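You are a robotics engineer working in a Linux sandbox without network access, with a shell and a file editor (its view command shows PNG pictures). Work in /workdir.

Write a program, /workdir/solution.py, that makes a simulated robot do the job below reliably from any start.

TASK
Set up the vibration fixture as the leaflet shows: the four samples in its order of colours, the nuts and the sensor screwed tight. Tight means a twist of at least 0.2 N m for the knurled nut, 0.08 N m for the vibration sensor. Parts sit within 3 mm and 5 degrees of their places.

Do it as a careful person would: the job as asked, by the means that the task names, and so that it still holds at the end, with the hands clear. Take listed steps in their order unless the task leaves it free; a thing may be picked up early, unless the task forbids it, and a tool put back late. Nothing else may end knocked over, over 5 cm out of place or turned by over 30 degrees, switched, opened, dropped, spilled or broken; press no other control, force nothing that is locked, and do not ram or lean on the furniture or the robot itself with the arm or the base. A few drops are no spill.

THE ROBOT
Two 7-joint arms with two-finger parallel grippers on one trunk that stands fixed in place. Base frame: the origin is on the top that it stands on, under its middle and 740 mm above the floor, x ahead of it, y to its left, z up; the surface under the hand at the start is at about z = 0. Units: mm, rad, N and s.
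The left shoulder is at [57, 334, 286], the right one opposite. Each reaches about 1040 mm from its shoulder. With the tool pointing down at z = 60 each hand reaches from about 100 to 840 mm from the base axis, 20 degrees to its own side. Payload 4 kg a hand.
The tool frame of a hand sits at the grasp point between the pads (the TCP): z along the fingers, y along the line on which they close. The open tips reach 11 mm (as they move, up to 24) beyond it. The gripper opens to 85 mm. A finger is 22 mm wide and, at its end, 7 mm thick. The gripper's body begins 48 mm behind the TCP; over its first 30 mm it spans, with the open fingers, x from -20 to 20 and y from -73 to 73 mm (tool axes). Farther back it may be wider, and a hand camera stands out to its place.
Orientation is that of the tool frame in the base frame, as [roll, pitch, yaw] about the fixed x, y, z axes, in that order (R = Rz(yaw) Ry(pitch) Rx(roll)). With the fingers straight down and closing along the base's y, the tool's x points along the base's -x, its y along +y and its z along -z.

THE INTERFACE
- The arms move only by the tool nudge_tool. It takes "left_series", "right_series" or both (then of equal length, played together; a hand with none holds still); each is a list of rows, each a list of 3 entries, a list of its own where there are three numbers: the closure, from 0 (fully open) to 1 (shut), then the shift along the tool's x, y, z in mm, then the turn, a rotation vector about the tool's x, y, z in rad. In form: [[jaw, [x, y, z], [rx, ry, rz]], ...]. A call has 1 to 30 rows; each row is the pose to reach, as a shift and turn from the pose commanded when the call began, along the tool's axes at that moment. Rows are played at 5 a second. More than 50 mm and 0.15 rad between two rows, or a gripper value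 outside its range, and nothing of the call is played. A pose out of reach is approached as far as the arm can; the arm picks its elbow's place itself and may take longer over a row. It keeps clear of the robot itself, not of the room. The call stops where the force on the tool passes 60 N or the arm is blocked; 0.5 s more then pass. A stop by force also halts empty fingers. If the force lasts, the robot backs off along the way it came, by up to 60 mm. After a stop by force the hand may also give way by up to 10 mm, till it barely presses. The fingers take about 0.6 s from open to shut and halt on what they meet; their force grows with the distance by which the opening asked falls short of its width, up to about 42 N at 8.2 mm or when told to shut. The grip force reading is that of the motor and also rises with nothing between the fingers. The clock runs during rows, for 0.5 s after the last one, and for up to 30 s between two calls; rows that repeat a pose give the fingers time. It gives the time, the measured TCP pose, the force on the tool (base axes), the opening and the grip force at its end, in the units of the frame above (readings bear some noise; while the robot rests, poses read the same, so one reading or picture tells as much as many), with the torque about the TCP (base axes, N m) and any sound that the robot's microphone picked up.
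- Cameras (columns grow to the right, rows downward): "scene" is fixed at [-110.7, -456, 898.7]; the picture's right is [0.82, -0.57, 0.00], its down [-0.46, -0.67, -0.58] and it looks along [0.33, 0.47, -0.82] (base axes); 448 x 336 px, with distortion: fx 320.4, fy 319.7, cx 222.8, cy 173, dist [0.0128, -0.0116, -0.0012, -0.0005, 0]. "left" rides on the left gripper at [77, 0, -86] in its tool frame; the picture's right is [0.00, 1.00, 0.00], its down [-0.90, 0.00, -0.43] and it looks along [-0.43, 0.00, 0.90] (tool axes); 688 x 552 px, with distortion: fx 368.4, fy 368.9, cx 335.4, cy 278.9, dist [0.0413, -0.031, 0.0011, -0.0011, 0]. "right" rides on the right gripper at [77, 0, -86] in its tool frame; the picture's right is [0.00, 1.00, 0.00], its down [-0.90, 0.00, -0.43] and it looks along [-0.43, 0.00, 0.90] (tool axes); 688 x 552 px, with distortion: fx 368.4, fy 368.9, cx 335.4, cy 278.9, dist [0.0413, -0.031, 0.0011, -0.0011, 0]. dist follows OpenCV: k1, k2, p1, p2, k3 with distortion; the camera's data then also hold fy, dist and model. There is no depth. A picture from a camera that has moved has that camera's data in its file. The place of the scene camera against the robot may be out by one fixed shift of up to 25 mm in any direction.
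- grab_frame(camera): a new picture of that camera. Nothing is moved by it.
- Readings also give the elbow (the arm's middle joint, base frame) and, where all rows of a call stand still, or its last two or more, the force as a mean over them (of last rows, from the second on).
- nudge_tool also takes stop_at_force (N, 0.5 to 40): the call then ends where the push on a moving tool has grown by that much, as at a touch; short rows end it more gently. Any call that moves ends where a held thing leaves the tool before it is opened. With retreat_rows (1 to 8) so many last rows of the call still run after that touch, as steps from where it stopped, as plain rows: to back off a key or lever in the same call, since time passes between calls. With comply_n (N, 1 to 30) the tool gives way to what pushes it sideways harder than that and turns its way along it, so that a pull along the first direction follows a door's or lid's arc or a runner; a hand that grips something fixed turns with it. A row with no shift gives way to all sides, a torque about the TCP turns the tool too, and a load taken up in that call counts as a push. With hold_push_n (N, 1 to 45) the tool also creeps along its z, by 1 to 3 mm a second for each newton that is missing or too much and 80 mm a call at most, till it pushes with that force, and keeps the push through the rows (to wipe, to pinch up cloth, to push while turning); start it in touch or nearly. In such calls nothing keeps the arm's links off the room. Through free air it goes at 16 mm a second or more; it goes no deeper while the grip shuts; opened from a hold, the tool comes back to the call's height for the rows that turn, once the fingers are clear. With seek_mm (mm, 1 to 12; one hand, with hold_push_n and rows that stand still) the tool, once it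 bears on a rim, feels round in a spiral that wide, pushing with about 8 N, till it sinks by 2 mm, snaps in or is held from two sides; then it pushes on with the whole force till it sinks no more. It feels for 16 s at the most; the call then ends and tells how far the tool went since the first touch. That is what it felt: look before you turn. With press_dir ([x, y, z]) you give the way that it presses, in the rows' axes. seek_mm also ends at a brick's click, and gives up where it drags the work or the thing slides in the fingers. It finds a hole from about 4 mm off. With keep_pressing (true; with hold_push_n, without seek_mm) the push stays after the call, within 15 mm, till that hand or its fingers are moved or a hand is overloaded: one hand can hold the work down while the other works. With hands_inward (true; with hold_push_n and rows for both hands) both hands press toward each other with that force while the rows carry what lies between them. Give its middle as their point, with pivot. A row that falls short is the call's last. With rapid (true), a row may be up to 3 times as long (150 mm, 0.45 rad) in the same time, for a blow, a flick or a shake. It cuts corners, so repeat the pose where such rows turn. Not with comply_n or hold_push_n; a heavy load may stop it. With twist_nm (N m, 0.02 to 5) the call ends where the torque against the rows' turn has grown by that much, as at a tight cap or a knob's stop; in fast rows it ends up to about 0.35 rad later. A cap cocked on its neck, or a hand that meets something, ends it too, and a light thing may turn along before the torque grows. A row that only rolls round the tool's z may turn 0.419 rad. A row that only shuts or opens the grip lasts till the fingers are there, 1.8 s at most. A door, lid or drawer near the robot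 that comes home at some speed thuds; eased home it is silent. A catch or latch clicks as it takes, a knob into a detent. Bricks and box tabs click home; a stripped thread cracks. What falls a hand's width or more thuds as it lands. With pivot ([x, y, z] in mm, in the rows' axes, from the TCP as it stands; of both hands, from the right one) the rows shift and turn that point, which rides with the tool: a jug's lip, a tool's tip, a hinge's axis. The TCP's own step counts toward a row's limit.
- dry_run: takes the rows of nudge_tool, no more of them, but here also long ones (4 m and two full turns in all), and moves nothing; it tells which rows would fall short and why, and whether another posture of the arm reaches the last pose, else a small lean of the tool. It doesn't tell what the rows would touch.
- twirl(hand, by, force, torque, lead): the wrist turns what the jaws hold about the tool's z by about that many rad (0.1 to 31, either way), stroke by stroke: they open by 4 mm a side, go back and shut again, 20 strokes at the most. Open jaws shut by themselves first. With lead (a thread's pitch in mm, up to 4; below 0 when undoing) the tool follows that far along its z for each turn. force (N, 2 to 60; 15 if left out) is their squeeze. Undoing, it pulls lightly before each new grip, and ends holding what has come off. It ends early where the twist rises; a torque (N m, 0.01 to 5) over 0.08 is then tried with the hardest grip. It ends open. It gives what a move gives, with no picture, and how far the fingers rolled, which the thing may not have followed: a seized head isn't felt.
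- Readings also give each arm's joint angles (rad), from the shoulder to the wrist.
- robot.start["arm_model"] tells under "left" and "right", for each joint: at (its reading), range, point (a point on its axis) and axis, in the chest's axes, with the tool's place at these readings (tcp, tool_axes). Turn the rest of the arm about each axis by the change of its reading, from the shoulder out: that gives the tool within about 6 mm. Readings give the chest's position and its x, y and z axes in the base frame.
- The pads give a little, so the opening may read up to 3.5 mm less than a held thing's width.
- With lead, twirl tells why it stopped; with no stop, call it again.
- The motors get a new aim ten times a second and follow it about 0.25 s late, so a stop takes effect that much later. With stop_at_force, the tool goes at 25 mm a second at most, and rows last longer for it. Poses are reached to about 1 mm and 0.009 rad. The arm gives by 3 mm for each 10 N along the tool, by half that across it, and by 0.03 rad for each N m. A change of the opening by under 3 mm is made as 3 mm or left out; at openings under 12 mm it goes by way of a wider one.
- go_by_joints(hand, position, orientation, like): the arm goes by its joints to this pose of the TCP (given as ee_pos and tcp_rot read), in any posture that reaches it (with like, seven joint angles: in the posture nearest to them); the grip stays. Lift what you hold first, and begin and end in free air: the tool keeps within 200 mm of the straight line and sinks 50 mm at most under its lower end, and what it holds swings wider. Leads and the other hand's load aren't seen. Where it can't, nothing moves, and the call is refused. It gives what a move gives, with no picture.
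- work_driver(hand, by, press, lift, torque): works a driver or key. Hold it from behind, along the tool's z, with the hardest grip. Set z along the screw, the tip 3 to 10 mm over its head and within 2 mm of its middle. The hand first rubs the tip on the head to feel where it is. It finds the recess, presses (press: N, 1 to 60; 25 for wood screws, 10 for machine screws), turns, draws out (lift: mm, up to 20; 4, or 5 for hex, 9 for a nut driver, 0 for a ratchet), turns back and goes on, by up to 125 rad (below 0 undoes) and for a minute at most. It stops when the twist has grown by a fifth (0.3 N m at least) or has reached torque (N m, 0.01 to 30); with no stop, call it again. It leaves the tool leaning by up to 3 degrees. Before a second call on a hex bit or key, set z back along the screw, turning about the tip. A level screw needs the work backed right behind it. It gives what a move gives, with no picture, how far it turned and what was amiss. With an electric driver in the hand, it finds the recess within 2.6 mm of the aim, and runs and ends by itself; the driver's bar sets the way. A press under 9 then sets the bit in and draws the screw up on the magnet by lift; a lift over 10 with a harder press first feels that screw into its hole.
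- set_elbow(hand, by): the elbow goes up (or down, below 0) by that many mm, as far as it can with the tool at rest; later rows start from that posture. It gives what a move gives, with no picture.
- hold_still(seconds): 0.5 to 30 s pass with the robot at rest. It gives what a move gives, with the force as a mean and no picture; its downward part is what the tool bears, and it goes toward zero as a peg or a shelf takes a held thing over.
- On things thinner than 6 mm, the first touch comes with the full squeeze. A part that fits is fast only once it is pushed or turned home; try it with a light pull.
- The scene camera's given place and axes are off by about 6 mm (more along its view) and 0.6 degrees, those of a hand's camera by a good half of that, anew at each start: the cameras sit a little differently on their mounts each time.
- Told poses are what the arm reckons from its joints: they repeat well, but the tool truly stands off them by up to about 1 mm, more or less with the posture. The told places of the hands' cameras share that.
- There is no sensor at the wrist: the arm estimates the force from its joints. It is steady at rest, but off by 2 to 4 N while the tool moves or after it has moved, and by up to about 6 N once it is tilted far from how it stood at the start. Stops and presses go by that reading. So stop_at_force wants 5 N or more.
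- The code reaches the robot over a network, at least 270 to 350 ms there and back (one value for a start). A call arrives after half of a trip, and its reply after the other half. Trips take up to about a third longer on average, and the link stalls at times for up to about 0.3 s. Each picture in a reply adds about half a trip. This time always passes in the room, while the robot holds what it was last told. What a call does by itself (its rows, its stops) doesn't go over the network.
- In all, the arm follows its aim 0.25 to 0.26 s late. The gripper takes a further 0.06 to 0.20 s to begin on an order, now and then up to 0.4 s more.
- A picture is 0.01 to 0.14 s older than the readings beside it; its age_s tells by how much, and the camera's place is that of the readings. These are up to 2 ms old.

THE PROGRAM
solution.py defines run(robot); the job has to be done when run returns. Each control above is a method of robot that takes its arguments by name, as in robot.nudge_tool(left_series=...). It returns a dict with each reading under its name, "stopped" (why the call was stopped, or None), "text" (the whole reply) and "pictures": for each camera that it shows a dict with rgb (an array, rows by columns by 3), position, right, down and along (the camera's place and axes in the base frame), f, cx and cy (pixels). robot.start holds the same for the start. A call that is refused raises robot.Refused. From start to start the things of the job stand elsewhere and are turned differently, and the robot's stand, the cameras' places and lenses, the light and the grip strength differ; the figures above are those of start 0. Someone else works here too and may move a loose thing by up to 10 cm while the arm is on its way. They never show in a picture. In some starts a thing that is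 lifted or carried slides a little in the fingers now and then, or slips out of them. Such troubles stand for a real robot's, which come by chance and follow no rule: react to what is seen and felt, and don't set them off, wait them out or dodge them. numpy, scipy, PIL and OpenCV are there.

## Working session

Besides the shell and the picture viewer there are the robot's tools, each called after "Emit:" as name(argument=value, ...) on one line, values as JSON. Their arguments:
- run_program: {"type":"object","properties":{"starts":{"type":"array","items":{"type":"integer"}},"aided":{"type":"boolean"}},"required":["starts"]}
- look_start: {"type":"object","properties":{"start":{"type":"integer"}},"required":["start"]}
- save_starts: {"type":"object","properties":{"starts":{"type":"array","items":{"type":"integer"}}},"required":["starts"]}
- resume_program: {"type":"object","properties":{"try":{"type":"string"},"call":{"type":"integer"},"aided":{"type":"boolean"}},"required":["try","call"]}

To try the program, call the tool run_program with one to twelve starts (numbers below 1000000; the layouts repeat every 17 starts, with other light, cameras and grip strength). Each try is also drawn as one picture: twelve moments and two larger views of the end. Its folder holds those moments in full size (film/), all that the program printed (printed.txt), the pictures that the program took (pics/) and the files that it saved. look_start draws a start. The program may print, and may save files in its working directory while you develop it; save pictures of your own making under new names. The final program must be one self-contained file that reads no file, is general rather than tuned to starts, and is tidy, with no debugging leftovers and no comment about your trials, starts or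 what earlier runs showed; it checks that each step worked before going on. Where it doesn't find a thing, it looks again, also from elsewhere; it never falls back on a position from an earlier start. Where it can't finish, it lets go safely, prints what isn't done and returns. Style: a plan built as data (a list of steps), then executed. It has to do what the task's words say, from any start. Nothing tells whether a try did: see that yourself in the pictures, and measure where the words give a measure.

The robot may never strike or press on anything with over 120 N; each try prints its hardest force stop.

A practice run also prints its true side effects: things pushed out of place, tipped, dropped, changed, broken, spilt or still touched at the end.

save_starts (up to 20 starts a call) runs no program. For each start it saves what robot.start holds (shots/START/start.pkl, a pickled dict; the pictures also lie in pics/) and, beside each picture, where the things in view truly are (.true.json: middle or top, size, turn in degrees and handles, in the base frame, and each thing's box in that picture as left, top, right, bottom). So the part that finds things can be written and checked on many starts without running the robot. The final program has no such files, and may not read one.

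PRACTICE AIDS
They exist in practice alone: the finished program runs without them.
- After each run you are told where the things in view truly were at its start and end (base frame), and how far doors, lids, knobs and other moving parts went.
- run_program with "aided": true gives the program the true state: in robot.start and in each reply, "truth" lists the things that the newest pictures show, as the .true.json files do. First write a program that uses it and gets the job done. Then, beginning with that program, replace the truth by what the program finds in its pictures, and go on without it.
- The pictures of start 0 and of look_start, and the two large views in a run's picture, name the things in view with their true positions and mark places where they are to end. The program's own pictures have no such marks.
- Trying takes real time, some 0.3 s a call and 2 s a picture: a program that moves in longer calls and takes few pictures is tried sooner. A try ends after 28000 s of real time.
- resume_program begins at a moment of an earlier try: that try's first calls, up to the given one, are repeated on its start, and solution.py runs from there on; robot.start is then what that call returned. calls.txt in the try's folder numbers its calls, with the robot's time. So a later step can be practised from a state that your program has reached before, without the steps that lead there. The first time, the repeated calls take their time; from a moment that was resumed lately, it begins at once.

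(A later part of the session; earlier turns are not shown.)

```bash
cd /workdir && cat dev/src/c_shapes.py dev/src/d_vision.py
```

```text
# ---------------------------------------------------------------------------------------------
# The shapes of the things
# ---------------------------------------------------------------------------------------------

class Solid:
    """A convex piece of a thing."""

    def __init__(self, points, look):
        self.points, self.look = np.array(points, float), look
        self.hull = ConvexHull(self.points)
        self.planes = np.unique(self.hull.equations.round(6), axis=0)

    def depth(self, points):
        return -(points @ self.planes[:, :3].T + self.planes[:, 3]).max(1)

    def hides(self, eye, points):
        start = self.planes[:, :3] @ eye + self.planes[:, 3] + 0.1
        rate = (points - eye) @ self.planes[:, :3].T + 1e-12
        crossing = -start / rate
        enter = np.where(rate < 0, crossing, 0).max(1)
        return enter < np.where(rate > 0, crossing, 1).min(1).clip(max=1)

    def edges(self, spacing):
        """Rows of: a point on an edge, the edge's direction, and the normals of its two faces."""
        rows = []
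        for face, (corners, neighbours) in enumerate(zip(self.hull.simplices, self.hull.neighbors)):
            for opposite, other in enumerate(neighbours):
                first, second = self.hull.equations[[face, other], :3]
                if other > face and first @ second < 0.9999:
                    start, end = self.points[np.delete(corners, opposite)]
                    count = max(1, round(norm(end - start) / spacing))
                    rows += [np.r_[start + (end - start) * (k + 0.5) / count, (end - start) / norm(end - start),
                                   first, second] for k in range(count)]
        return np.array(rows)


def cuboid(low, high, look):
    return Solid(list(itertools.product(*zip(low, high))), look)


def turned(profile, look, sides=32, at=np.eye(4)):
    """A round or many-sided piece about z, from pairs of corner radius and height."""
    angles = (np.arange(sides) + 0.5) * 2 * PI / sides
    return Solid(apply(at, [(r * np.cos(a), r * np.sin(a), z) for r, z in profile for a in angles]), look)


class Shape:
    """A thing made of convex pieces. Holes are rims (x, y, z, radius, +1 on top or -1 below)."""

    def __init__(self, solids, holes=(), spacing=2.5):
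        self.solids = solids
        self.boxes = [box(solid.points.min(0), solid.points.max(0)) for solid in solids]
        self.corners = np.vstack([solid.points for solid in solids])
        self.radius = norm(self.corners, axis=1).max()
        edges = []
        for solid in solids:
            rows = solid.edges(spacing)
            for other in solids:
                if other is not solid:
                    rows = rows[other.depth(rows[:, :3]) < -0.05]
            edges.append(rows)
        for x, y, z, radius, facing in holes:
            edges.append([(x + radius * np.cos(a), y + radius * np.sin(a), z, -np.sin(a), np.cos(a), 0,
                           0, 0, facing, 0, 0, 0) for a in np.arange(20) * PI / 10])
        self.edges = np.vstack(edges)
        cells = (self.edges[:, :3] // 7).astype(int)
        self.skin = self.edges[np.unique(cells, axis=0, return_index=True)[1], :3]

    def outline(self, eye):
        """Points and directions of the edges that show from the eye, in the shape's own frame."""
        points, directions, first, second = np.hsplit(self.edges, 4)
        faces = [((eye - points) * normal).sum(1) > 0 for normal in (first, second)]
        shown = (faces[0] != faces[1]) | (faces[0] & ((first * second).sum(1) < 0.85))
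        points, directions = points[shown], directions[shown]
        free = ~np.any([solid.hides(eye, points) for solid in self.solids], axis=0)
        return points[free], directions[free]


STUD_U, STUD_V, STUD_TOP = 32.0, 96.0, 55.0
VEES = (63.0, 21.0, -21.0, -63.0)
PLATE_TOP = 18.0
BLOCK_AT, SLOT_AT = (-85.0, 45.0), (-90.0, -50.0)
STUDS = [(u, v) for u in (STUD_U, -STUD_U) for v in (STUD_V, -STUD_V)]
PLATE_DOTS = np.array([(u, v, 0.0) for u in (0, -58) for v in range(-100, 101, 25)])
LENGTHWISE = about(y=PI / 2)


def plate_shape():
    """Its origin is on the top face between the studs; x points to the back, y to the left."""
    (block_u, block_v), (slot_u, slot_v) = BLOCK_AT, SLOT_AT
    stud = ((4, 0), (4, STUD_TOP - 1.5), (3.2, STUD_TOP))
    return Shape([cuboid((-106, -120, -PLATE_TOP), (56, 120, 0), "grey"),
                  cuboid((slot_u - 4.8, slot_v - 28.7, 0), (slot_u + 4.8, slot_v + 28.7, 15), "black")]
                 + [turned(stud, "grey", 16, shift(u, v)) for u, v in STUDS]
                 + [turned(((3, 0), (3, 12)), "grey", 16, shift(block_u, block_v + v)) for v in (-14, 14)])


def saddle_shape():
    marks = (108, *VEES, -108)
    solids = [cuboid((-108, -11, -10), (108, 11, 0), "black")]
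    for high, low in zip(marks, marks[1:]):
        top = (low + 10 * (low > -108), high - 10 * (high < 108))
        solids.append(Solid([(x, y, z) for y in (-11, 11) for z, span in ((0, (low, high)), (10, top)) for x in span],
                            "black"))
    return Shape(solids, [(x, 0, 10 * up, 4.6, up) for x in (-STUD_V, STUD_V) for up in (1, -1)], 3.0)


def sample_shape(colour):
    return Shape([turned(((14.6, -13.5), (14.6, 13.5)), colour, 8, LENGTHWISE)]
                 + [turned(((9, 13.5 * end), (9, 45 * end)), "grey", at=LENGTHWISE) for end in (1, -1)]
                 + [turned(((7.5, 45 * end), (4, 57 * end)), colour, at=LENGTHWISE) for end in (1, -1)])


PLATE, SADDLE = plate_shape(), saddle_shape()
BAR = Shape([cuboid((-108, -11, -6), (108, 11, 6), "gold")],
            [(x, 0, 6 * up, 4.6, up) for x in (-STUD_V, STUD_V) for up in (1, -1)], 3.0)
NUT = Shape([turned(((13, -7.5), (13, 7.5)), "grey")], [(0, 0, 7.5 * up, 4.6, up) for up in (1, -1)])
BLOCK = Shape([cuboid((-23, -12, -10), (23, 12, 10), "blue"), turned(((2.5, 10), (2.5, 17)), "grey", 16)],
              [(x, 0, 10 * up, 3.4, up) for x in (-14, 14) for up in (1, -1)], 2.0)
SENSOR = Shape([turned(((11, -13), (11, -4)), "chrome", 6), turned(((9, -4), (9, 12.5)), "chrome"),
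                turned(((3, 12.5), (3, 19.5)), "gold", 16)], [(0, 0, -13, 3.0, -1)], 1.5)
TAG = Shape([cuboid((-25, -1.5, -22.5), (25, 1.5, 22.5), "yellow")], spacing=2.0)
HOLDER = Shape([cuboid((-34, -18, 0), (34, 18, 8), "black"), cuboid((-28.7, -4.8, 8), (28.7, 4.8, 23), "black")])

# The leaflet's origin is the middle of its lower edge; x points away from the reader.
LEANING = about(y=PI / 6)
LEAFLET = Shape([Solid(apply(LEANING, list(itertools.product((0, 2), (-210, 210), (0, 306)))), "white")], spacing=8.0)
LEAFLET_STAND = placed(LEANING, [box((0, -210, 0), (4, 210, 306), 2)]) + [
    box((0, -210, 0), (195, 210, 3)), box((80, -210, 0), (190, 210, 130)), box((140, -210, 0), (170, 210, 240))]
PANEL_AT, PANEL_SCALE = (-102.0, 60.0), 0.42


# ---------------------------------------------------------------------------------------------
# Pictures
# ---------------------------------------------------------------------------------------------

# Ranges of lightness, warmth and greenness, each as the logarithm of a ratio to the table's.
MATERIALS = {
    "table": ((-0.5, -0.07, -0.04), (0.5, 0.07, 0.04)),
    "grey": ((-0.9, -0.5, -0.15), (3, -0.1, 0.06)),
    "chrome": ((-0.9, -0.5, -0.15), (3, -0.06, 0.06)),
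    "white": ((-0.15, -0.4, -0.15), (3, -0.08, 0.06)),
    "black": ((-5, -0.6, -0.2), (-0.6, -0.04, 0.1)),
    "red": ((-5, 0.4, -2), (3, 3, -0.25)),
    "blue": ((-1.6, -3, -0.4), (3, -0.55, 0.2)),
    "green": ((-5, -3, 0.25), (3, -0.2, 2)),
    "gold": ((-5, 0.25, 0.06), (3, 3, 0.36)),
    "yellow": ((-5, 0.3, 0.2), (3, 3, 2)),
}


class View:
    """A picture from a hand camera, with the place of the camera and of what blocks its sight."""

    def __init__(self, picture, arm, tool, opening, screens):
        self.rgb, self.arm, self.tool = picture["rgb"], arm, tool
        self.told = np.eye(4)
        self.told[:3] = np.c_[picture["right"], picture["down"], picture["along"], picture["position"]]
        self.focal = np.array((picture["f"], picture.get("fy", picture["f"])))
        self.centre = np.array((picture["cx"], picture["cy"]))
        self.distortion = np.array(picture.get("dist", np.zeros(5)), float)
        self.screens = placed(tool, finger_boxes(opening)) + screens
        self.tones = cv2.GaussianBlur(np.log(self.rgb.astype(np.float32) + 25), (0, 0), 0.7)

    @property
    def camera(self):
        return self.told @ self.arm.mount

    @property
    def eye(self):
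        return origin(self.camera)

    def project(self, points, camera=None):
        camera = self.camera if camera is None else camera
        local = (points - origin(camera)) @ camera[:3, :3]
        depth = np.maximum(local[..., 2], 1e-3)
        x, y = np.clip(local[..., 0] / depth, -1.3, 1.3), np.clip(local[..., 1] / depth, -1.3, 1.3)
        k1, k2, p1, p2, k3 = self.distortion
        r2 = x * x + y * y
        scale = 1 + r2 * (k1 + r2 * (k2 + r2 * k3))
        bent = (x * scale + 2 * p1 * x * y + p2 * (r2 + 2 * x * x), y * scale + p1 * (r2 + 2 * y * y) + 2 * p2 * x * y)
        return np.stack(bent, -1) * self.focal + self.centre

    def on_level(self, pixels, height):
        """Where the rays through these pixels meet a level plane."""
        matrix = np.r_[np.c_[np.diag(self.focal), self.centre], [(0, 0, 1)]]
        flat = cv2.undistortPoints(np.asarray(pixels, np.float32).reshape(-1, 1, 2), matrix, self.distortion)[:, 0]
        rays = np.c_[flat, np.ones(len(flat))] @ self.camera[:3, :3].T
        return self.eye + rays * ((height - self.eye[2]) / np.minimum(rays[:, 2:], -0.02))

    def shows(self, points, screens=(), border=3):
        pixels = self.project(points)
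        inside = (pixels > border).all(1) & (pixels < np.array(self.rgb.shape[1::-1]) - 1 - border).all(1)
        inside[inside] = ~hidden(self.eye, points[inside], self.screens + list(screens), 0.3)
        return inside

    def sight(self, height, screens=()):
        """A mask of the pixels in which the level at this height is not blocked."""
        rows, columns = self.rgb.shape[:2]
        grid = np.mgrid[1.5:columns:4, 1.5:rows:4].T
        points = self.on_level(grid.reshape(-1, 2), height)
        free = ~hidden(self.eye, points, self.screens + list(screens), 1.0)
        return cv2.resize(free.reshape(grid.shape[:2]).astype(np.float32), (columns, rows))

    @cached_property
    def colours(self):
        """Lightness, warmth and greenness of each pixel, against those of the table near it."""
        tones = cv2.GaussianBlur(np.log(self.rgb.astype(np.float32) + 12), (0, 0), 1.0)
        colours = tones @ np.array(((1 / 3, 1, -0.5), (1 / 3, 0, 1), (1 / 3, -1, -0.5)), np.float32)
        if self.arm.table_colour is None:
            samples = colours[self.sight(0) > 0.9][::7]
            typical = samples[np.argsort(samples[:, 1])[int(0.75 * len(samples))]]
            for _ in range(4):
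                typical = np.median(samples[(np.abs(samples - typical) < (0.5, 0.07, 0.04)).all(1)], axis=0)
            self.arm.table_colour = typical
        colours -= self.arm.table_colour
        table = cv2.inRange(colours, *MATERIALS["table"]) / np.float32(255)
        overall = (table * colours[..., 0]).sum() / (table.sum() + 100)
        nearby = [cv2.blur(image, (61, 61)) for image in (table * colours[..., 0], table)]
        colours[..., 0] -= (nearby[0] + 0.05 * overall) / (nearby[1] + 0.05)
        return colours

    @cached_property
    def materials(self):
        return {name: cv2.inRange(self.colours, *span) / np.float32(255) for name, span in MATERIALS.items()}


def read_at(image, pixels):
    """The image's values at an array (rows, columns, 2) of pixel positions."""
    return cv2.remap(image, pixels.astype(np.float32), None, cv2.INTER_LINEAR, borderMode=cv2.BORDER_REPLICATE)


def edge_profiles(view, shape, pose, axes, reach, screens):
    """For each edge point in view: the contrast along its normal, in half pixels, and the
    pixels by which a shift or turn of the thing about the axes moves it along that normal."""
    points, directions = shape.outline(apply(inv(pose), [view.eye])[0])
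    points, directions = apply(pose, points), directions @ pose[:3, :3].T
    shown = view.shows(points, screens)
    points, directions = points[shown], directions[shown]
    if not len(points):
        return np.zeros((0, 4 * reach + 1)), np.zeros((0, 6))
    pixels = view.project(points)
    tangent = view.project(points + 0.1 * directions) - pixels
    tangent /= norm(tangent, axis=1, keepdims=True) + 1e-9
    normal = tangent[:, ::-1] * (1, -1)
    steps = np.arange(-2 * reach - 1, 2 * reach + 2)[:, None] / 2
    line = pixels[:, None] + steps * normal[:, None]
    tones = sum(read_at(view.tones, line + side * tangent[:, None]) for side in (-1.2, 0, 1.2)) / 3
    change = tones[:, 2:] - tones[:, :-2]
    contrast = np.sqrt(change.mean(-1) ** 2 + 4 * change.var(-1))
    motions = [np.broadcast_to(axis, points.shape) for axis in axes.T]
    motions += [np.cross(axis, points - origin(pose)) for axis in axes.T]
    rates = [((view.project(points + 0.002 * motion) - pixels) * normal).sum(1) / 0.002 for motion in motions]
    return contrast, np.array(rates).T


def fit_edges(views, shape, pose, spread, axes=np.eye(3), screens=()):
    """Lays the shape's edges onto those in the pictures. The spread says how far the pose may be
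    off, along and about the axes. Gives the pose and the share of edge points that found an edge."""
    spread, total, support = np.array(spread, float), np.zeros(6), 0.0
    for reach in (14, 4, 3):
        found = [edge_profiles(view, shape, pose, axes, reach, screens) for view in views]
        contrast, rates = (np.vstack(part) for part in zip(*found))
        if len(rates) < 15:
            return pose, 0.0
        rates, strength = rates * spread, contrast / (contrast + 0.06)
        offsets = np.arange(-2 * reach, 2 * reach + 1) / 2
        step = best_guess(strength, rates, reach) if reach > 5 else np.zeros(6)
        left, middle, right = contrast[:, :-2], contrast[:, 1:-1], contrast[:, 2:]
        peaks = np.where((middle >= left) & (middle > right), strength[:, 1:-1], 0)
        places = offsets[1:-1] + 0.25 * (left - right) / np.minimum(left - 2 * middle + right, -1e-9)
        rows = np.arange(len(rates))
        for width in (1.5, 1.0, 0.7, 0.7):
            liking = peaks ** 2 * np.exp(-0.5 * ((places - (rates @ step)[:, None]) / width) ** 2)
            best = liking.argmax(1)
            weighted = rates.T * liking[rows, best]
            step = np.linalg.solve(weighted @ rates + np.eye(6), weighted @ places[rows, best].clip(-reach, reach) - total)
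        support = np.mean(liking[rows, best] > 0.07)
        total += step
        move = step * spread
        pose = moved_to(frame(turn=axes @ move[3:]) @ pose, origin(pose) + axes @ move[:3])
    return pose, support


def best_guess(strength, rates, reach):
    """The step, in units of the spread, that puts the most contrast under the edge points."""
    smooth = cv2.GaussianBlur(strength.astype(np.float32), (7, 1), 1.5) ** 2
    smooth = np.pad(smooth, ((0, 0), (1, 1)), constant_values=np.median(smooth))
    picked = RANDOM.permutation(len(rates))[:250]
    guesses = RANDOM.normal(0, 1, (2500, 6)) * RANDOM.choice((0.3, 1), (2500, 1))
    for scatter in (0.3, 0.15, 0.07, 0):
        columns = np.clip(np.rint(2 * (guesses @ rates[picked].T + reach)).astype(int) + 1, 0, smooth.shape[1] - 1)
        score = smooth[picked, columns].mean(1) * (1 - 0.004 * (guesses ** 2).sum(1))
        leaders = guesses[np.argsort(-score)[:30]]
        guesses = np.vstack((leaders, np.repeat(leaders, 30, 0) + RANDOM.normal(0, scatter, (900, 6))))
    return leaders[0]


def silhouettes(view, shape, pose):
    """The material and the outline in the picture of each piece of the shape, the lowest first."""
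    pieces = sorted(((solid.look, apply(pose, solid.points)) for solid in shape.solids),
                    key=lambda piece: piece[1][:, 2].max())
    return [(look, cv2.convexHull(view.project(points).astype(np.float32))[:, 0]) for look, points in pieces]


def cut_out(image, corner, scale, size):
    matrix = scale * np.c_[np.eye(2), -corner]
    return cv2.warpAffine(image, matrix, tuple(int(length) for length in size), flags=cv2.INTER_LINEAR)


def match(view, sight, shape, pose, slack):
    """Slides the shape's silhouette over the picture by up to `slack` mm. Gives how well its
    materials fill it and end at its rim (1 at best), and the pose where they do so best."""
    pieces = silhouettes(view, shape, pose)
    corners = np.vstack([outline for _, outline in pieces])
    scale = min(1.0, 80 / np.ptp(corners, axis=0).max())
    hull = cv2.convexHull(corners)
    rim = max(2, round(scale * cv2.contourArea(hull) / cv2.arcLength(hull, True)))
    corner = corners.min(0) - (rim + 2) / scale
    size = np.ceil(scale * np.ptp(corners, axis=0)).astype(int) + 2 * rim + 5
    looks = list({look for look, _ in pieces})
    labels = np.zeros(size[::-1], np.uint8)
    for look, outline in pieces:
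        cv2.fillConvexPoly(labels, np.rint(16 * scale * (outline - corner)).astype(np.int32), looks.index(look) + 1,
                           shift=4)
    body = (labels > 0).astype(np.uint8)
    outside = 1 - cv2.dilate(body, np.ones((3, 3)))
    slide = int(scale * slack * view.focal[0] / norm(view.eye - origin(pose)))
    window = partial(cut_out, corner=corner - slide / scale, scale=scale, size=size + 2 * slide)
    free, gain = window(sight), 0.0
    for index, look in enumerate(looks, 1):
        inside = (labels == index).astype(np.uint8)
        around = cv2.dilate(inside, cv2.getStructuringElement(cv2.MORPH_ELLIPSE, (2 * rim + 3,) * 2)) * outside
        gain += cv2.matchTemplate(window(view.materials[look]) * free, np.float32(inside - 0.6 * around), cv2.TM_CCORR)
    score = gain / np.maximum(cv2.matchTemplate(free, np.float32(body), cv2.TM_CCORR), 0.75 * body.sum())
    _, best, _, place = cv2.minMaxLoc(score)
    pixel = view.project(origin(pose))
    start, end = view.on_level([pixel, pixel + (np.array(place) - slide) / scale], origin(pose)[2])
    return best, shift(*(end - start)) @ pose


def patches(view, sight, look, height, size):
    """Points at this height where the picture shows the material over about this size."""
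    pixels = size * view.focal[0] / (view.eye[2] - height)
    density = cv2.GaussianBlur(view.materials[look] * sight, (0, 0), np.clip(pixels / 4, 1.5, 20))
    density += 1e-4 * RANDOM.random(density.shape, np.float32)
    peaks = (density > 0.4) & (density == cv2.dilate(density, np.ones((int(1.5 * pixels) | 1,) * 2)))
    return view.on_level(np.argwhere(peaks)[:, ::-1], height) if peaks.any() else np.zeros((0, 3))


def best_match(view, sight, shape, rest, point, turns, slack):
    """The best match of a shape that lies in the pose `rest`, turned, near this point."""
    def tried(centre, yaws, slack):
        poses = [shift(*centre[:2]) @ about(z=yaw) @ rest for yaw in yaws]
        found = [(*match(view, sight, shape, pose, slack), yaw) for pose, yaw in zip(poses, yaws)]
        return max(found, key=lambda one: one[0])

    score, pose, yaw = tried(point, turns, slack)
    if score > 0.2:
        step = turns[1] - turns[0] if len(turns) > 1 else 0.0
        score, pose, yaw = tried(origin(pose), np.unique(yaw + step * np.arange(-3, 4) / 4), 0.3 * slack)
    return score, pose


def dark_dots(view):
    """The middles of the small dark spots in the picture."""
    grey = cv2.cvtColor(view.rgb, cv2.COLOR_RGB2GRAY).astype(np.float32)
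    ground = cv2.morphologyEx(cv2.GaussianBlur(grey, (0, 0), 0.8), cv2.MORPH_CLOSE,
                              cv2.getStructuringElement(cv2.MORPH_ELLIPSE, (17, 17)))
    darkness = 1 - grey / (ground + 1)
    stats = cv2.connectedComponentsWithStats(((darkness > 0.22) & (ground > 60)).astype(np.uint8))[2]
    middles = [(-99, -99)]
    for x, y, width, height, area in stats[1:]:
        if area > max(4, 0.5 * width * height) and max(width, height) < 16 and min(x, y) > 2:
            moments = cv2.moments(np.clip(darkness[y - 2:y + height + 2, x - 2:x + width + 2] - 0.1, 0, 1))
            middles.append((x - 2 + moments["m10"] / moments["m00"], y - 2 + moments["m01"] / moments["m00"]))
    return np.array(middles)


def plate_dots(view, plate, screens=()):
    """The plate's holes that the picture shows, in the plate's frame, and their pixels."""
    dots, points = dark_dots(view), apply(plate, PLATE_DOTS)
    offsets = dots - view.project(points)[:, None]
    shown = view.shows(points, screens, border=10)
    near = offsets[shown][norm(offsets[shown], axis=2) < 8 * view.focal[0] / norm(view.eye - origin(plate))]
    misses = [norm(offsets - common, axis=2) for common in near] or [norm(offsets, axis=2)]
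    miss = min(misses, key=lambda one: one.min(1).clip(0, 3).sum())
    paired = shown & (miss.min(1) < 3)
    return PLATE_DOTS[paired], dots[miss.argmin(1)[paired]]


def calibrate(sightings, plate):
    """From views of the plate's holes: how the camera sits on its mount, and the plate's pose."""
    spread = np.array((4, 4, 7, 0.01, 0.01, 0.01, 20, 20, 0.1, 0.002, 0.002, 0.1))

    def poses(values):
        values = values * spread
        return frame(values[:3], values[3:6]), plate @ frame(values[6:9], values[9:])

    def errors(values):
        mount, pose = poses(values)
        return np.concatenate([(view.project(apply(pose, points), view.told @ mount) - pixels).ravel() / 0.5
                               for view, points, pixels in sightings] + [values])

    solution = least_squares(errors, np.zeros(12), loss="soft_l1")
    return *poses(solution.x), 0.5 * np.median(np.abs(solution.fun[:-12]))


def leaflet_behind(view, plate):
    """The pose that best puts the leaflet's lower edge between paper and table, and how well it does."""
    along = np.linspace(-204, 204, 24)
    probes = [(3, y, 5) for y in along] + [(-9, y, 0) for y in along] + [(0, y, 0) for y in (-222, 222)]
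    grid = np.mgrid[110:280:4, -100:260:7, -0.24:0.25:0.02].reshape(3, -1).T
    poses = plate @ frame(np.c_[grid[:, :2], np.full(len(grid), -PLATE_TOP)], grid[:, 2:] * (0, 0, 1))
    columns, rows = np.rint(view.project(apply(poses, probes))).astype(int).T
    paper, table = (cv2.blur(view.materials[look], (3, 3))[rows.clip(0, view.rgb.shape[0] - 1),
                                                           columns.clip(0, view.rgb.shape[1] - 1)].T
                    for look in ("white", "table"))
    score = 0.85 * (paper[:, :24] * table[:, 24:48]).mean(1) + 0.15 * table[:, 48:].mean(1)
    return poses[score.argmax()], score.max()


def colour_order(view, leaflet):
    """The samples' colours from left to right in the leaflet's view from above, or None if unclear."""
    up, left = np.mgrid[-25:25:0.5, -60:60:0.5]
    points = apply(leaflet @ LEANING, np.stack((0 * up, left + PANEL_AT[0], up + PANEL_AT[1]), -1).reshape(-1, 3))
    pixels = view.project(points).reshape(*up.shape, 2)
    shares = {look: read_at(view.materials[look], pixels) for look in ("gold", "red", "blue", "green")}
    bars = shares.pop("gold")
    if bars.mean() < 0.06 or not view.shows(points[::20]).all():
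        return None
    shares["white"] = 1 - sum(shares.values())
    up, left = up - np.average(up, weights=bars), left - np.average(left, weights=bars)
    collars = [(np.abs(up) < 3.5) & (np.abs(left - PANEL_SCALE * vee) < 3) for vee in VEES]
    order = [max(shares, key=lambda look: shares[look][collar].mean()) for collar in collars]
    clear = all(shares[look][collar].mean() > 0.6 for look, collar in zip(order, collars))
    return order if clear and len(set(order)) == len(VEES) else None
```

```bash
cd /workdir && cat dev/src/e_arm.py dev/src/f_parts.py
```

```text
# ---------------------------------------------------------------------------------------------
# Moving the arms
# ---------------------------------------------------------------------------------------------

SIGHT_LINE = np.array((-np.sin(0.28), 0, np.cos(0.28)))
HIGH = 410.0


class Arm:
    """One arm with its gripper and camera."""

    def __init__(self, cell, side):
        self.cell, self.side = cell, side
        self.closure = 0.0
        self.mount, self.table_colour = np.eye(4), None
        self.load, self.hold = None, None
        self.rest = shift(290, 720 * SIDE[side], HIGH) @ pointing_down(2.0 * SIDE[side])

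    def read(self, name):
        return np.array(self.cell.reading[f"{self.side}_{name}"])

    @property
    def tool(self):
        return frame(self.read("ee_pos"), Rotation.from_euler("xyz", self.read("tcp_rot")).as_rotvec())

    @property
    def opening(self):
        return float(self.read("grip_width"))

    @property
    def other(self):
        return self.cell.arms["right" if self.side == "left" else "left"]

    def links(self, at_rest=False):
        """The moving links as obstacles: as they stand, or as they would at rest."""
        tool = self.rest if at_rest else self.tool
        elbow = postures(self.side, tool[None])[1][0, len(SWIVELS) // 2] if at_rest else self.read("elbow")
        wrist, palm, tips = apply(tool, [(0, 0, -WRIST_TO_TCP), (0, 0, -120), (0, 0, -50)])
        return [rod(shoulder(self.side), elbow, 55), rod(elbow, wrist, 50), rod(wrist, palm, 50), rod(palm, tips, 90)]

    def robot_around(self, at_rest=True):
        """The parts of the robot that this arm's hand has to keep clear of."""
        return MAST + column("left") + column("right") + self.other.links(at_rest)

    def postures(self, tools, at_rest=True):
        robot = MAST[2:] + column(self.other.side) + self.other.links(at_rest)
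        return rated_postures(self.side, tools, robot, self.cell.walls())

    def strain(self, tools):
        return self.postures(tools)[0].min(1)

    def balls(self):
        """The hand and what it holds, as balls in the tool frame."""
        centres, radii = hand_balls(min(self.opening, FULL_OPENING))
        if self.load is None:
            return centres, radii
        points = apply(self.hold, self.load.shape.skin)
        return np.vstack((centres, points)), np.r_[radii, np.full(len(points), 3.0)]

    # Rows

    def rows(self, poses):
        relative = inv(self.tool) @ poses
        rows, previous = [], np.zeros(3)
        for offset, turn in zip(origin(relative), turn_of(relative)):
            other_way = turn * (1 - 2 * PI / max(norm(turn), 1e-9))
            previous = min(turn, other_way, key=lambda choice: norm(choice - previous))
            rows.append([self.closure, offset.tolist(), previous.tolist()])
        return {f"{self.side}_series": rows}

    def reaches(self, poses):
        picked = np.unique(np.linspace(len(poses) - 1, 0, 30).round().astype(int))
        return "would fall short" not in self.cell.call("dry_run", **self.rows(poses[picked]))["text"]

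    def play(self, poses, **options):
        """Plays the poses and tells whether a touch that was asked for has ended them."""
        for first in range(0, len(poses), 22):
            reply = self.cell.call("nudge_tool", **self.rows(poses[first:first + 22]), **options)
            stopped = reply["stopped"] or ""
            if "as much as was asked" in stopped:
                return True
            if stopped:
                raise Trouble(f"the {self.side} arm {stopped}")
            if "out of reach" in reply["text"] and gap(self.tool, poses[:first + 22][-1])[0] > 3:
                raise Trouble(f"the {self.side} arm fell short")
        return False

    def line(self, *goals, step=30.0, **options):
        return self.play(glide(self.tool, *goals, step=step), **options)

    def set_opening(self, opening):
        self.closure = float(np.clip(1 - opening / FULL_OPENING, 0, 1))
        self.play(np.array([self.tool] * 3))

    # Routes

    def route_choices(self, goal):
        """Lists of stations to the goal: direct, over the top, and then by random detours."""
        start = station(self.tool)
        short = station(goal, start[3])
        ends = [short, short - (0, 0, 0, np.copysign(2 * PI, short[3] - start[3]), 0, 0)]
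        top = max(start[2], short[2])
        heights = [top] + [height for height in (150, 200, 270, 350, HIGH) if height > top + 20]

        def over(end, height, detour=None):
            rise, fall = np.r_[start[:2], height, start[3:]], np.r_[end[:2], height, end[3:]]
            middle = [] if detour is None else [np.r_[detour, height, (start[3:] + end[3:]) / 2]]
            return [start, rise, *middle, fall, end]

        yield [[start, end] for end in ends] + [over(end, height) for end in ends for height in heights]
        yield [over(end, height, (x, y)) for end in ends for height in heights[:4]
               for x, y in ((250, 0), (380, 0), (430, 250), (430, -250))]
        for spread in (1, 1, 2, 2, 3, 3):
            detours = []
            for end in ends * 20:
                shares = np.sort(RANDOM.random((2, 1)), axis=0)
                scatter = RANDOM.normal(0, spread, (2, 6)) * (70, 70, 50, 0.3, 0.12, 0.12) + (30, 0, 60, 0, 0, 0)
                detours.append([start, *(start + shares * (end - start) + scatter), end])
            yield detours

    def routes(self, goal):
        """Clear ways to the goal, the easiest first."""
        centres, radii = self.balls()
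        things = self.cell.obstacles() + self.robot_around(at_rest=False)
        ends = apply(np.array([self.tool, goal]), centres)
        room_wanted = min(20.0, clearance(ends, radii, things).min() - 2)
        height_wanted = min(60.0, (ends[..., 2] - radii).min() - 2)
        for choices in self.route_choices(goal):
            rated = []
            for stations in choices:
                poses = through(stations, 30.0 if self.load else 45.0)
                balls = apply(through(stations, 15.0), centres)
                if (balls[..., 2] - radii).min() < height_wanted:
                    continue
                strain = strain_along(*self.postures(poses, at_rest=False), self.read("joint angles")[6])
                if strain < 5000 and clearance(balls, radii, things).min() >= room_wanted:
                    rated.append((len(poses) + 2 * (strain % 1000) + 30 * (strain // 1000), poses))
            yield from (poses for _, poses in sorted(rated, key=lambda pair: pair[0])[:3])

    def follow_route(self, goal, onward):
        for poses in itertools.islice(self.routes(goal), 8):
            if self.reaches(np.concatenate((poses, glide(goal, *onward))) if onward else poses):
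                self.play(poses)
                return True
        return False

    def swing_to(self, goal):
        """Goes by the joints, high above everything, into the easiest posture for this pose."""
        (strain,), (joints,) = self.postures(goal[None], at_rest=False)
        self.cell.call("go_by_joints", hand=self.side, position=origin(goal).tolist(),
                       orientation=Rotation.from_matrix(goal[:3, :3]).as_euler("xyz").tolist(),
                       like=joints[strain.argmin()].tolist())

    def travel(self, goal, *onward):
        """Brings the tool to the goal, in a posture from which it reaches the onward poses too."""
        if self.follow_route(goal, onward):
            return
        if origin(self.tool)[2] < HIGH - 40:
            above = moved_to(pointing_down(station(self.tool)[3]), (450, 150 * SIDE[self.side], HIGH))
            if not any(self.follow_route(way, ()) for way in (shift(z=HIGH - origin(self.tool)[2]) @ self.tool, above)):
                raise Trouble(f"the {self.side} hand finds no way up")
        self.swing_to(shift(470, 180 * SIDE[self.side], HIGH + 20) @ pointing_down(1.7 * SIDE[self.side]))
        if not self.follow_route(goal, onward):
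            raise Trouble(f"the {self.side} hand finds no way to {origin(goal).round()}")

    @property
    def parked(self):
        return gap(self.tool, self.rest)[0] < 20

    def park(self):
        if not self.parked:
            self.travel(self.rest)

    # Looking

    def view_choices(self, point, distance, along):
        """Tool poses from which the camera sees the point, best along the given line, and their costs."""
        turns = np.array([pointing_down(yaw, pitch, roll) for yaw in np.arange(12) * PI / 6
                          for pitch in (-0.55, -0.28, 0, 0.3, 0.6) for roll in (-0.4, 0, 0.4)])
        sight = turns[:, :3, :3] @ SIGHT_LINE
        eyes = point - distance * sight
        tools = frame(eyes - turns[:, :3, :3] @ CAMERA_AT) @ turns
        centres, radii = self.balls()
        balls = apply(tools, centres)
        around = self.robot_around()
        cost = self.strain(tools) + 6 * (1 - sight @ along) + 3 * (1 + turns[:, 2, 2])
        cost += 0.3 * norm(turn_of(inv(self.tool) @ tools), axis=1)
        for corner in ((0, 0, 0), (25, 25, 0), (25, -25, 0), (-25, 25, 0), (-25, -25, 0)):
            cost += 2.0 * hidden(point + corner + (0, 0, 5), eyes, around + self.cell.screens())
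        cost[clearance(balls, radii, around + self.cell.obstacles()) < 20] = np.inf
        cost[(balls[..., 2] - radii).min(1) < 45] = np.inf
        return tools, cost

    def look(self):
        picture = self.cell.call("grab_frame", camera=self.side)["pictures"][self.side]
        return View(picture, self, self.tool, self.opening, self.robot_around(at_rest=False) + self.links()[:2])


# ---------------------------------------------------------------------------------------------
# The parts
# ---------------------------------------------------------------------------------------------

Grip = namedtuple("Grip", "hold width cost")
Grip.__doc__ = "A way to hold a part: its pose in the tool frame, its width between the fingers, and a cost."


@dataclass(eq=False)
class Part:
    name: str
    shape: Shape
    look: str                   # the material that gives it away
    rests: list                 # the ways in which it can lie on the table, the usual one first
    likes: np.ndarray           # the turns that leave it the same
    grips: list
    pose: np.ndarray = None     # None while it is lost
    last_seen: np.ndarray = None
    dropped: bool = False
    fitted: bool = False

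    def boxes(self):
        return placed(self.pose, self.shape.boxes)

    def turns(self, rest):
        """Turns about the vertical, close enough to find the part, till it looks the same again."""
        upright = sum((rest @ like @ inv(rest))[2, 2] > 0.99 for like in self.likes)
        radius = norm(apply(rest, self.shape.corners)[:, :2], axis=1).max()
        return np.arange(0, 2 * PI / upright, min(10 / radius, 0.5))


def lying(shape, *turns):
    return [shift(z=-apply(turn, shape.corners)[:, 2].min()) @ turn for turn in turns]


def round_about(count, axis=(0, 0, 1)):
    return frame(turn=np.arange(count)[:, None] * 2 * PI / count * np.array(axis))


def both(first, second):
    return (first[:, None] @ second).reshape(-1, 4, 4)


def saddle():
    return Part("saddle", SADDLE, "black", lying(SADDLE, about(), about(x=PI / 2), about(x=PI)), round_about(2), [])


def bar():
    return Part("bar", BAR, "gold", lying(BAR, about(), about(x=PI / 2)), both(round_about(2), round_about(2, (1, 0, 0))), [])


def sample(colour):
    shape = sample_shape(colour)
    return Part(f"{colour} sample", shape, colour, lying(shape, about()), both(round_about(2), round_about(8, (1, 0, 0))), [])


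def nut():
    return Part("nut", NUT, "grey", lying(NUT, about(), LENGTHWISE), both(round_about(16), round_about(2, (1, 0, 0))), [])


def block():
    return Part("block", BLOCK, "blue", lying(BLOCK, about(), about(x=PI / 2), LENGTHWISE), round_about(2), [])


def sensor():
    return Part("sensor", SENSOR, "chrome", lying(SENSOR, LENGTHWISE, about()), round_about(6), [])


def tag():
    return Part("tag", TAG, "yellow", [shift(z=30.5), *lying(TAG, about(x=PI / 2))], round_about(2), [])


def all_parts():
    """In the order in which they are told apart: the plainest to see first."""
    return [*map(sample, ("red", "green", "blue")), bar(), bar(), saddle(), saddle(), sample("white"), block(), tag(),
            nut(), nut(), nut(), nut(), sensor()]
```

```bash
cd /workdir && cat dev/src/g_cell.py dev/hooks.py dev/x_survey.py dev/lib.py dev/build.sh
```

```text
# ---------------------------------------------------------------------------------------------
# The workplace, as far as it is known
# ---------------------------------------------------------------------------------------------

# In the plate's frame: the table's free top and the partitions round it.
TABLE_AREA = np.array(((-400, -600), (400, 600)))
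PARTITIONS = [box((398, -620, -20), (460, 620, 330)), box((135, -900, -20), (185, -598, 330)),
              box((-600, -1500, -20), (460, -650, 300))]
UNSEEN = box((-400, -900, 0), (1200, 900, 345))


DEBUG=[]
class Cell:
    """The robot with what it has seen of the plate, the leaflet and the parts."""

    def __init__(self, robot):
        self.robot, self.reading = robot, robot.start
        self.arms = {side: Arm(self, side) for side in SIDE}
        self.plate = self.leaflet = self.holder = None
        self.parts = all_parts()

    def call(self, control, **arguments):
        try:
            reply = getattr(self.robot, control)(**arguments)
        except self.robot.Refused as refusal:
            raise Trouble(f"{control} was refused: {refusal}") from refusal
        if "left_ee_pos" in reply:
            self.reading = reply
        return reply

    def walls(self):
        boxes = [] if self.plate is None else placed(self.plate, PARTITIONS)
        return boxes + ([] if self.leaflet is None else placed(self.leaflet, LEAFLET_STAND))

    def screens(self):
        """What may hide a part from the camera."""
        return self.walls() + ([] if self.plate is None else placed(self.plate, PLATE.boxes))

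    def obstacles(self):
        return self.screens() + [UNSEEN] * (self.leaflet is None)

    def on_table(self, points, margin=0.0):
        local = apply(inv(self.plate), points)[..., :2]
        return ((local > TABLE_AREA[0] + margin) & (local < TABLE_AREA[1] - margin)).all(-1)

    def view_of(self, point, distance, arms=None, unlike=(), along=(0, 0, -1)):
        """A picture of the point, by the hand that gets it most easily, from a side not used in `unlike`."""
        choices = []
        for arm in arms or self.arms.values():
            tools, cost = arm.view_choices(point, distance, along)
            for view in unlike:
                if view.arm is arm and norm(view.eye - point) < 2 * distance:
                    cost += 3 * np.exp(-norm(turn_of(inv(view.tool) @ tools), axis=1) ** 2)
            cost += 1.0 * (not arm.other.parked)
            choices += [(cost[index], arm, tools[index]) for index in np.argsort(cost)[:3] if np.isfinite(cost[index])]
        for _, arm, tool in sorted(choices, key=lambda choice: choice[0]):
            try:
                arm.other.park()
                arm.travel(tool)
                return arm.look()
            except Trouble as trouble:
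                print(trouble)
        raise Trouble(f"no hand gets a view of {np.round(point)}")

    # Finding the bearings

    def find_plate(self):
        views = []
        for x, y in ((280, 0), (260, -130), (280, 130), (380, 0), (200, 0), (280, 0)):
            view = self.view_of(np.array((x, y, 0.0)), 520, unlike=views)
            views.append(view)
            sight = view.sight(PLATE_TOP)
            for point in patches(view, sight, "grey", PLATE_TOP, 110):
                if 100 < point[0] < 520 and abs(point[1]) < 350:
                    score, pose = best_match(view, sight, PLATE, shift(z=PLATE_TOP), point, np.arange(-6, 7) / 5, 90)
                    pose, support = fit_edges([view], PLATE, pose, (5, 5, 0, 0, 0, 0.04))
                    if score > 0.7 and support > 0.5:
                        self.plate = pose
                        return views
        raise Trouble("the plate is nowhere to be seen")

    def calibrate_camera(self, arm):
        views, sightings = [], []
        for attempt in range(8):
            view = self.view_of(apply(self.plate, [(-25, 0, 0)])[0], (300, 220)[attempt % 2], [arm], views)
            views.append(view)
            points, pixels = plate_dots(view, fit_edges([view], PLATE, self.plate, (3, 3, 2, 0, 0, 0.015))[0])
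            if len(points) >= 10:
                sightings.append((view, points, pixels))
            if len(sightings) >= 4:
                arm.mount, self.plate, error = calibrate(sightings, self.plate)
                if error < 0.4:
                    return views
        raise Trouble(f"the {arm.side} camera could not be calibrated")

    def scan(self, wanted, distance, views):
        """Pictures of the table, each of the place where most of the wanted points are still unseen."""
        points, weights = wanted
        weights = weights.astype(float)
        nearness = np.exp(-norm(points[:, None] - points, axis=2) ** 2 / (0.35 * distance) ** 2)

        def tick_off(view):
            close = norm(points - view.eye, axis=1) < 1.35 * distance
            weights[close & view.shows(points, self.screens(), border=25)] *= 0.05

        for view in views:
            tick_off(view)
        while weights.max() > 0.3:
            index = np.argmax(nearness @ np.where(weights > 0.3, weights, 0) * (weights > 0.3))
            try:
                views.append(self.view_of(points[index], distance, unlike=views))
                tick_off(views[-1])
                yield views[-1]
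            except Trouble:
                pass
            weights[norm(points - points[index], axis=1) < 60] *= 0.25

    def table_points(self):
        (front, right), (back, left) = TABLE_AREA
        points = apply(self.plate, np.mgrid[front + 30:back:40, right + 30:left:40, -8:-7].reshape(3, -1).T)
        solid = self.screens() + MAST[:1] + column("left") + column("right")
        return points[clearance(points[:, None], 10.0, solid) > 0]

    # Finding the parts

    def part_boxes(self, but=None):
        boxes = [one for part in self.parts if part is not but and part.pose is not None for one in part.boxes()]
        return boxes + ([] if self.holder is None else placed(self.holder, HOLDER.boxes))

    def evidence(self, views, part, pose):
        """Fits the part to the nearest views that show it. Gives how sure the find is, and the pose."""
        screens = self.screens() + self.part_boxes(but=part)
        skin = apply(pose, part.shape.skin)
        views = [view for view in views if view.shows(skin, screens).mean() > 0.6]
        views = sorted(views, key=lambda view: norm(view.eye - origin(pose)))[:3]
        if not views:
            return 0.0, pose
        pose, support = fit_edges(views, part.shape, pose, (3, 3, 0, 0, 0, 3 / part.shape.radius), screens=screens)
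        scores = [match(view, view.sight(origin(pose)[2], screens), part.shape, pose, 2)[0] for view in views]
        if DEBUG: DEBUG.append((part.name, origin(pose)[:2].round(), np.round(scores,2), round(float(support),2)))
        return (np.mean(scores) + support) / 2, pose

    def spot(self, views):
        """Looks for the lost parts in these views."""
        lost = [part for part in self.parts if part.pose is None]
        for _, group in itertools.groupby(lost, key=lambda part: part.look in ("grey", "chrome") or part.name):
            group = list(group)
            sights = [view.sight(10, self.screens() + self.part_boxes()) for view in views]
            finds = []
            for part in {part.name: part for part in group}.values():
                for rest in part.rests[:None if part.dropped else 1]:
                    poses = []
                    for view, sight in zip(views, sights):
                        for point in patches(view, sight, part.look, origin(rest)[2], 22):
                            known = [one for pose in poses for one in placed(pose, part.shape.boxes)]
                            if self.on_table(point[None], 5)[0] and clearance(point[None], 0.0, known) > 4:
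                                score, pose = best_match(view, sight, part.shape, rest, point, part.turns(rest), 0.9 * part.shape.radius)
                                if score > 0.5:
                                    sure, pose = self.evidence(views, part, pose)
                                    if sure > 0.55:
                                        poses.append(pose)
                                        finds.append((sure, part.name, pose))
            for sure, name, pose in sorted(finds, key=lambda find: -find[0]):
                part = next((part for part in group if part.name == name and part.pose is None), None)
                if part and clearance(apply(pose, part.shape.skin), 0.0, self.part_boxes()) > -3:
                    part.pose = pose
                    if part.name == "tag" and origin(pose)[2] > 20:
                        self.holder = pose @ shift(z=-origin(pose)[2])


import time,pickle
np.set_printoptions(precision=2,suppress=True,linewidth=200)
LOG=open('log.txt','w'); T0=time.time(); PICS=[]; NCALL=[0]; TAG_=['']
def log(*a): print(f'[{time.time()-T0:5.0f}]',*a,file=LOG,flush=True)
_call=Cell.call
def _logged(s,control,**k):
    t=time.time(); NCALL[0]+=1
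    opts={a:b for a,b in k.items() if 'series' not in a}; n=[(a[0],len(b)) for a,b in k.items() if 'series' in a]
    try: r=_call(s,control,**k)
    except Trouble as e: log(NCALL[0],control,'REFUSED',e); raise
    h='left' if 'left_series' in k or k.get('hand')=='left' else 'right'
    if control=='grab_frame':
        PICS.append(dict(r['pictures'][k['camera']],hand=k['camera'],tag=TAG_[0],call=NCALL[0],truth=r.get('truth'),mount=s.arms[k['camera']].mount if k['camera'] in SIDE else None,reading={a:b for a,b in s.reading.items() if a not in('pictures','truth')}))
        log(NCALL[0],'PIC',len(PICS)-1,k['camera'],TAG_[0])
    elif control=='dry_run':
        if 'fall short' in r['text']: log(NCALL[0],'dry',r['text'][:160])
    else:
        extra=' '.join(l for l in r['text'].split('\n') if not l.startswith(('left_','right_','chest','time_s')))[:500] if (r['stopped'] or control!='nudge_tool' or 'seek_mm' in k) else ''
        log(NCALL[0],control[:5],n,opts,f"{time.time()-t:.1f}s t={r['time_s']:.0f}",np.array(r[h+'_ee_pos']),'F',np.array(r[h+'_wrist_force']),'w',r[h+'_grip_width'],r[h+'_finger_force'],r.get('sound',''),extra.replace('\n',' '))
    return r
Cell.call=_logged
def save_pics():
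    for p in PICS:
        if 'rgb' in p: p['png']=cv2.imencode('.png',p.pop('rgb'))[1]
    pickle.dump(PICS,open('pics.pkl','wb'))
def run(robot):
    c=Cell(robot)
    for a in c.arms.values(): a.line(shift(z=HIGH+20-origin(a.tool)[2])@a.tool)
    try:
        TAG_[0]='plate0'; views=c.find_plate(); log('plate',origin(c.plate),np.degrees(heading(c.plate)),len(views))
        TAG_[0]='leaf'; views.append(c.view_of(apply(c.plate,[(230,100,60)])[0],480))
        T=[t for p in PICS for t in p['truth']]+list(robot.start['truth'])
        t=[t for t in T if t['name']=='leaflet'][0]; c.leaflet=shift(*t['centre'][:2],0)@about(z=np.radians(t['yaw']+90))@shift(-96)
        L=inv(c.plate)@c.leaflet; log('leaflet',origin(L),np.degrees(heading(L)))
        TAG_[0]='cal'
        for a in sorted(c.arms.values(),key=lambda a:a.parked):
            v=c.calibrate_camera(a); views+=v; log(a.side,len(v),origin(a.mount),np.degrees(turn_of(a.mount)),origin(c.plate),np.degrees(turn_of(c.plate)))
        TAG_[0]='panel'; views.append(c.view_of(apply(c.leaflet,[(22,-100,42)])[0],270,along=c.leaflet[:3,:3]@(.7,0,-.7)))
        TAG_[0]='scan'; P=c.table_points(); n=len(list(c.scan((P,np.ones(len(P))),440,views))); log('scan',n,time.time()-T0,NCALL)
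    finally:
        save_pics(); pickle.dump(dict(plate=c.plate,leaflet=c.leaflet,mounts={h:a.mount for h,a in c.arms.items()}),open('cell.pkl','wb'))
import glob,pickle,sys,json,time
for f in sorted(glob.glob('/workdir/dev/src/[a-d]*.py')): exec(compile(open(f).read(),f,'exec'))
from PIL import Image,ImageDraw
np.set_printoptions(precision=2,suppress=True,linewidth=200)
class A:
    def __init__(s,side,m=np.zeros(6)): s.side=side; s.mount=frame(m[:3],m[3:6]); s.table_colour=None
def mkview(p,arms,screens=[]):
    h=p['hand'];r=p['reading']
    v=View(p,arms[h],frame(r[h+'_ee_pos'],Rotation.from_euler('xyz',r[h+'_tcp_rot']).as_rotvec()),r[h+'_grip_width'],screens); v.tag=p.get('tag'); return v
def overlay(v,shape,pose,size=480,pad=1.15,gamma=1,centre=None,half=None,draw=True,text=''):
    pts,_=shape.outline(apply(inv(pose),[v.eye])[0]); pts=apply(pose,pts); u=v.project(pts); ok=v.shows(pts)
    c=(u.min(0)+u.max(0))/2 if centre is None else v.project(np.array(centre,float)); h=int(max(np.ptp(u,axis=0))/2*pad)+3 if half is None else half
    x0,y0=int(c[0])-h,int(c[1])-h; z=size/(2*h)
    im=Image.fromarray((255*(v.rgb/255.)**gamma).astype(np.uint8)).crop((x0,y0,x0+2*h,y0+2*h)).resize((size,size),Image.BICUBIC); d=ImageDraw.Draw(im)
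    if draw:
        for x,y in (u[ok]-[x0,y0]+.5)*z: d.ellipse((x-1,y-1,x+1,y+1),fill=(255,0,255))
    d.text((3,3),text,fill=(255,0,0))
    return im
def sheet(ims,out,cols):
    w,h=ims[0].size; W=Image.new('RGB',(w*cols,h*((len(ims)+cols-1)//cols)))
    for i,im in enumerate(ims): W.paste(im,((i%cols)*w,(i//cols)*h))
    W.save(out)
def truth_pose(t):
    n=t['name']; c=np.array(t['centre']); y=np.radians(t['yaw'])
    if 'mated' in n: return sample_shape(n.split()[0]), shift(c[0],c[1],13.5)@about(z=y+PI/2)
    if n=='vee saddle': return SADDLE, shift(*c)@about(z=y)
    if n=='clamp bar': return BAR, shift(*c)@about(z=y)
    if n=='knurled nut': return NUT, shift(c[0],c[1],7.5)
    if n=='sensor block': return BLOCK, shift(c[0],c[1],10)@about(z=y)
    if n=='lot tag': return TAG, shift(c[0],c[1],30.5)@about(z=y)
    if n=='tag holder': return HOLDER, shift(c[0],c[1],0)@about(z=y)
    if n=='leaflet': return LEAFLET, shift(c[0],c[1],0)@about(z=y+PI/2)@shift(-96)
    if n=='vibration sensor': return SENSOR, shift(c[0],c[1],9.5)@about(z=y)@about(y=PI/2)@shift(z=-3.5)
def start_views(k):
    st=pickle.load(open(f'/workdir/shots/{k}/start.pkl','rb'))
    arms={h:A(h) for h in SIDE}
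    V=[mkview(dict(st['pictures'][h],hand=h,reading=st),arms) for h in SIDE]
    T={}
    for h in('left','right','scene'):
        for t in json.load(open(f'/workdir/shots/{k}/pics/000_{h}.true.json'))['things']: T[t['name'],tuple(t['centre'])]=t
    return V,list(T.values())
for f in sorted(glob.glob('/workdir/dev/src/[e-z]*.py')): exec(compile(open(f).read(),f,'exec'))
def load_pics(run):
    P=pickle.load(open(f'/workdir/runs/{run}/pics.pkl','rb'))
    for p in P:
        if 'png' in p: p['rgb']=cv2.imdecode(p['png'],cv2.IMREAD_UNCHANGED)
    return P
class Fake:
    class Refused(Exception): pass
    def __init__(s,r): s.start=r
def load_cell(run,index=-1):
    P=load_pics(run); d=pickle.load(open(f'/workdir/runs/{run}/cell.pkl','rb'))
    c=Cell(Fake(P[index]['reading'])); c.plate,c.leaflet=d['plate'],d['leaflet']; V=[]
    for h,m in d['mounts'].items(): c.arms[h].mount=m
    for p in P:
        if p['hand']=='scene': V.append(None); continue
        c.reading=p['reading']; a=c.arms[p['hand']]
        v=View(p,a,a.tool,a.opening,a.robot_around(at_rest=False)+a.links()[:2]); v.tag=p['tag']; v.reading=p['reading']; v.call=p['call']; v.truth=p['truth']; V.append(v)
    c.reading=P[index]['reading']
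    c.truth=list({(t['name'],tuple(np.round(np.array(t['centre'])/8))):t for p in P for t in p['truth'] or []}.values())
    return c,V
def topmap(c,V,step=2.5):
    u,v=np.mgrid[560:-520:-step,800:-800:-step]; P=apply(c.plate,np.c_[u.ravel(),v.ravel(),np.full(u.size,-18.)])
    acc=np.zeros(u.shape+(3,)); W=np.zeros(u.shape)
    for w in V:
        px=w.project(P).reshape(u.shape+(2,)); ok=(px>3).all(-1)&(px<(684,548)).all(-1)
        d=norm(P-w.eye,axis=1).reshape(u.shape); wt=ok*read_at(w.sight(0,placed(c.leaflet,LEAFLET_STAND[:1])),px)*((w.eye[2]/d)**8*(300/d)**2)
        acc+=wt[...,None]*read_at(w.rgb,px); W+=wt
    im=Image.fromarray((acc/(W[...,None]+1e-9)).astype(np.uint8)); d=ImageDraw.Draw(im)
    (f,r),(b,l)=TABLE_AREA; d.rectangle([(800-l)/step,(560-b)/step,(800-r)/step,(560-f)/step],outline='red')
    return im
#!/bin/bash
# usage: build.sh [extra files]
cd /workdir; cat dev/src/*.py "$@" > solution.py; python3 -c "import ast;ast.parse(open('solution.py').read())" && wc -l solution.py
```

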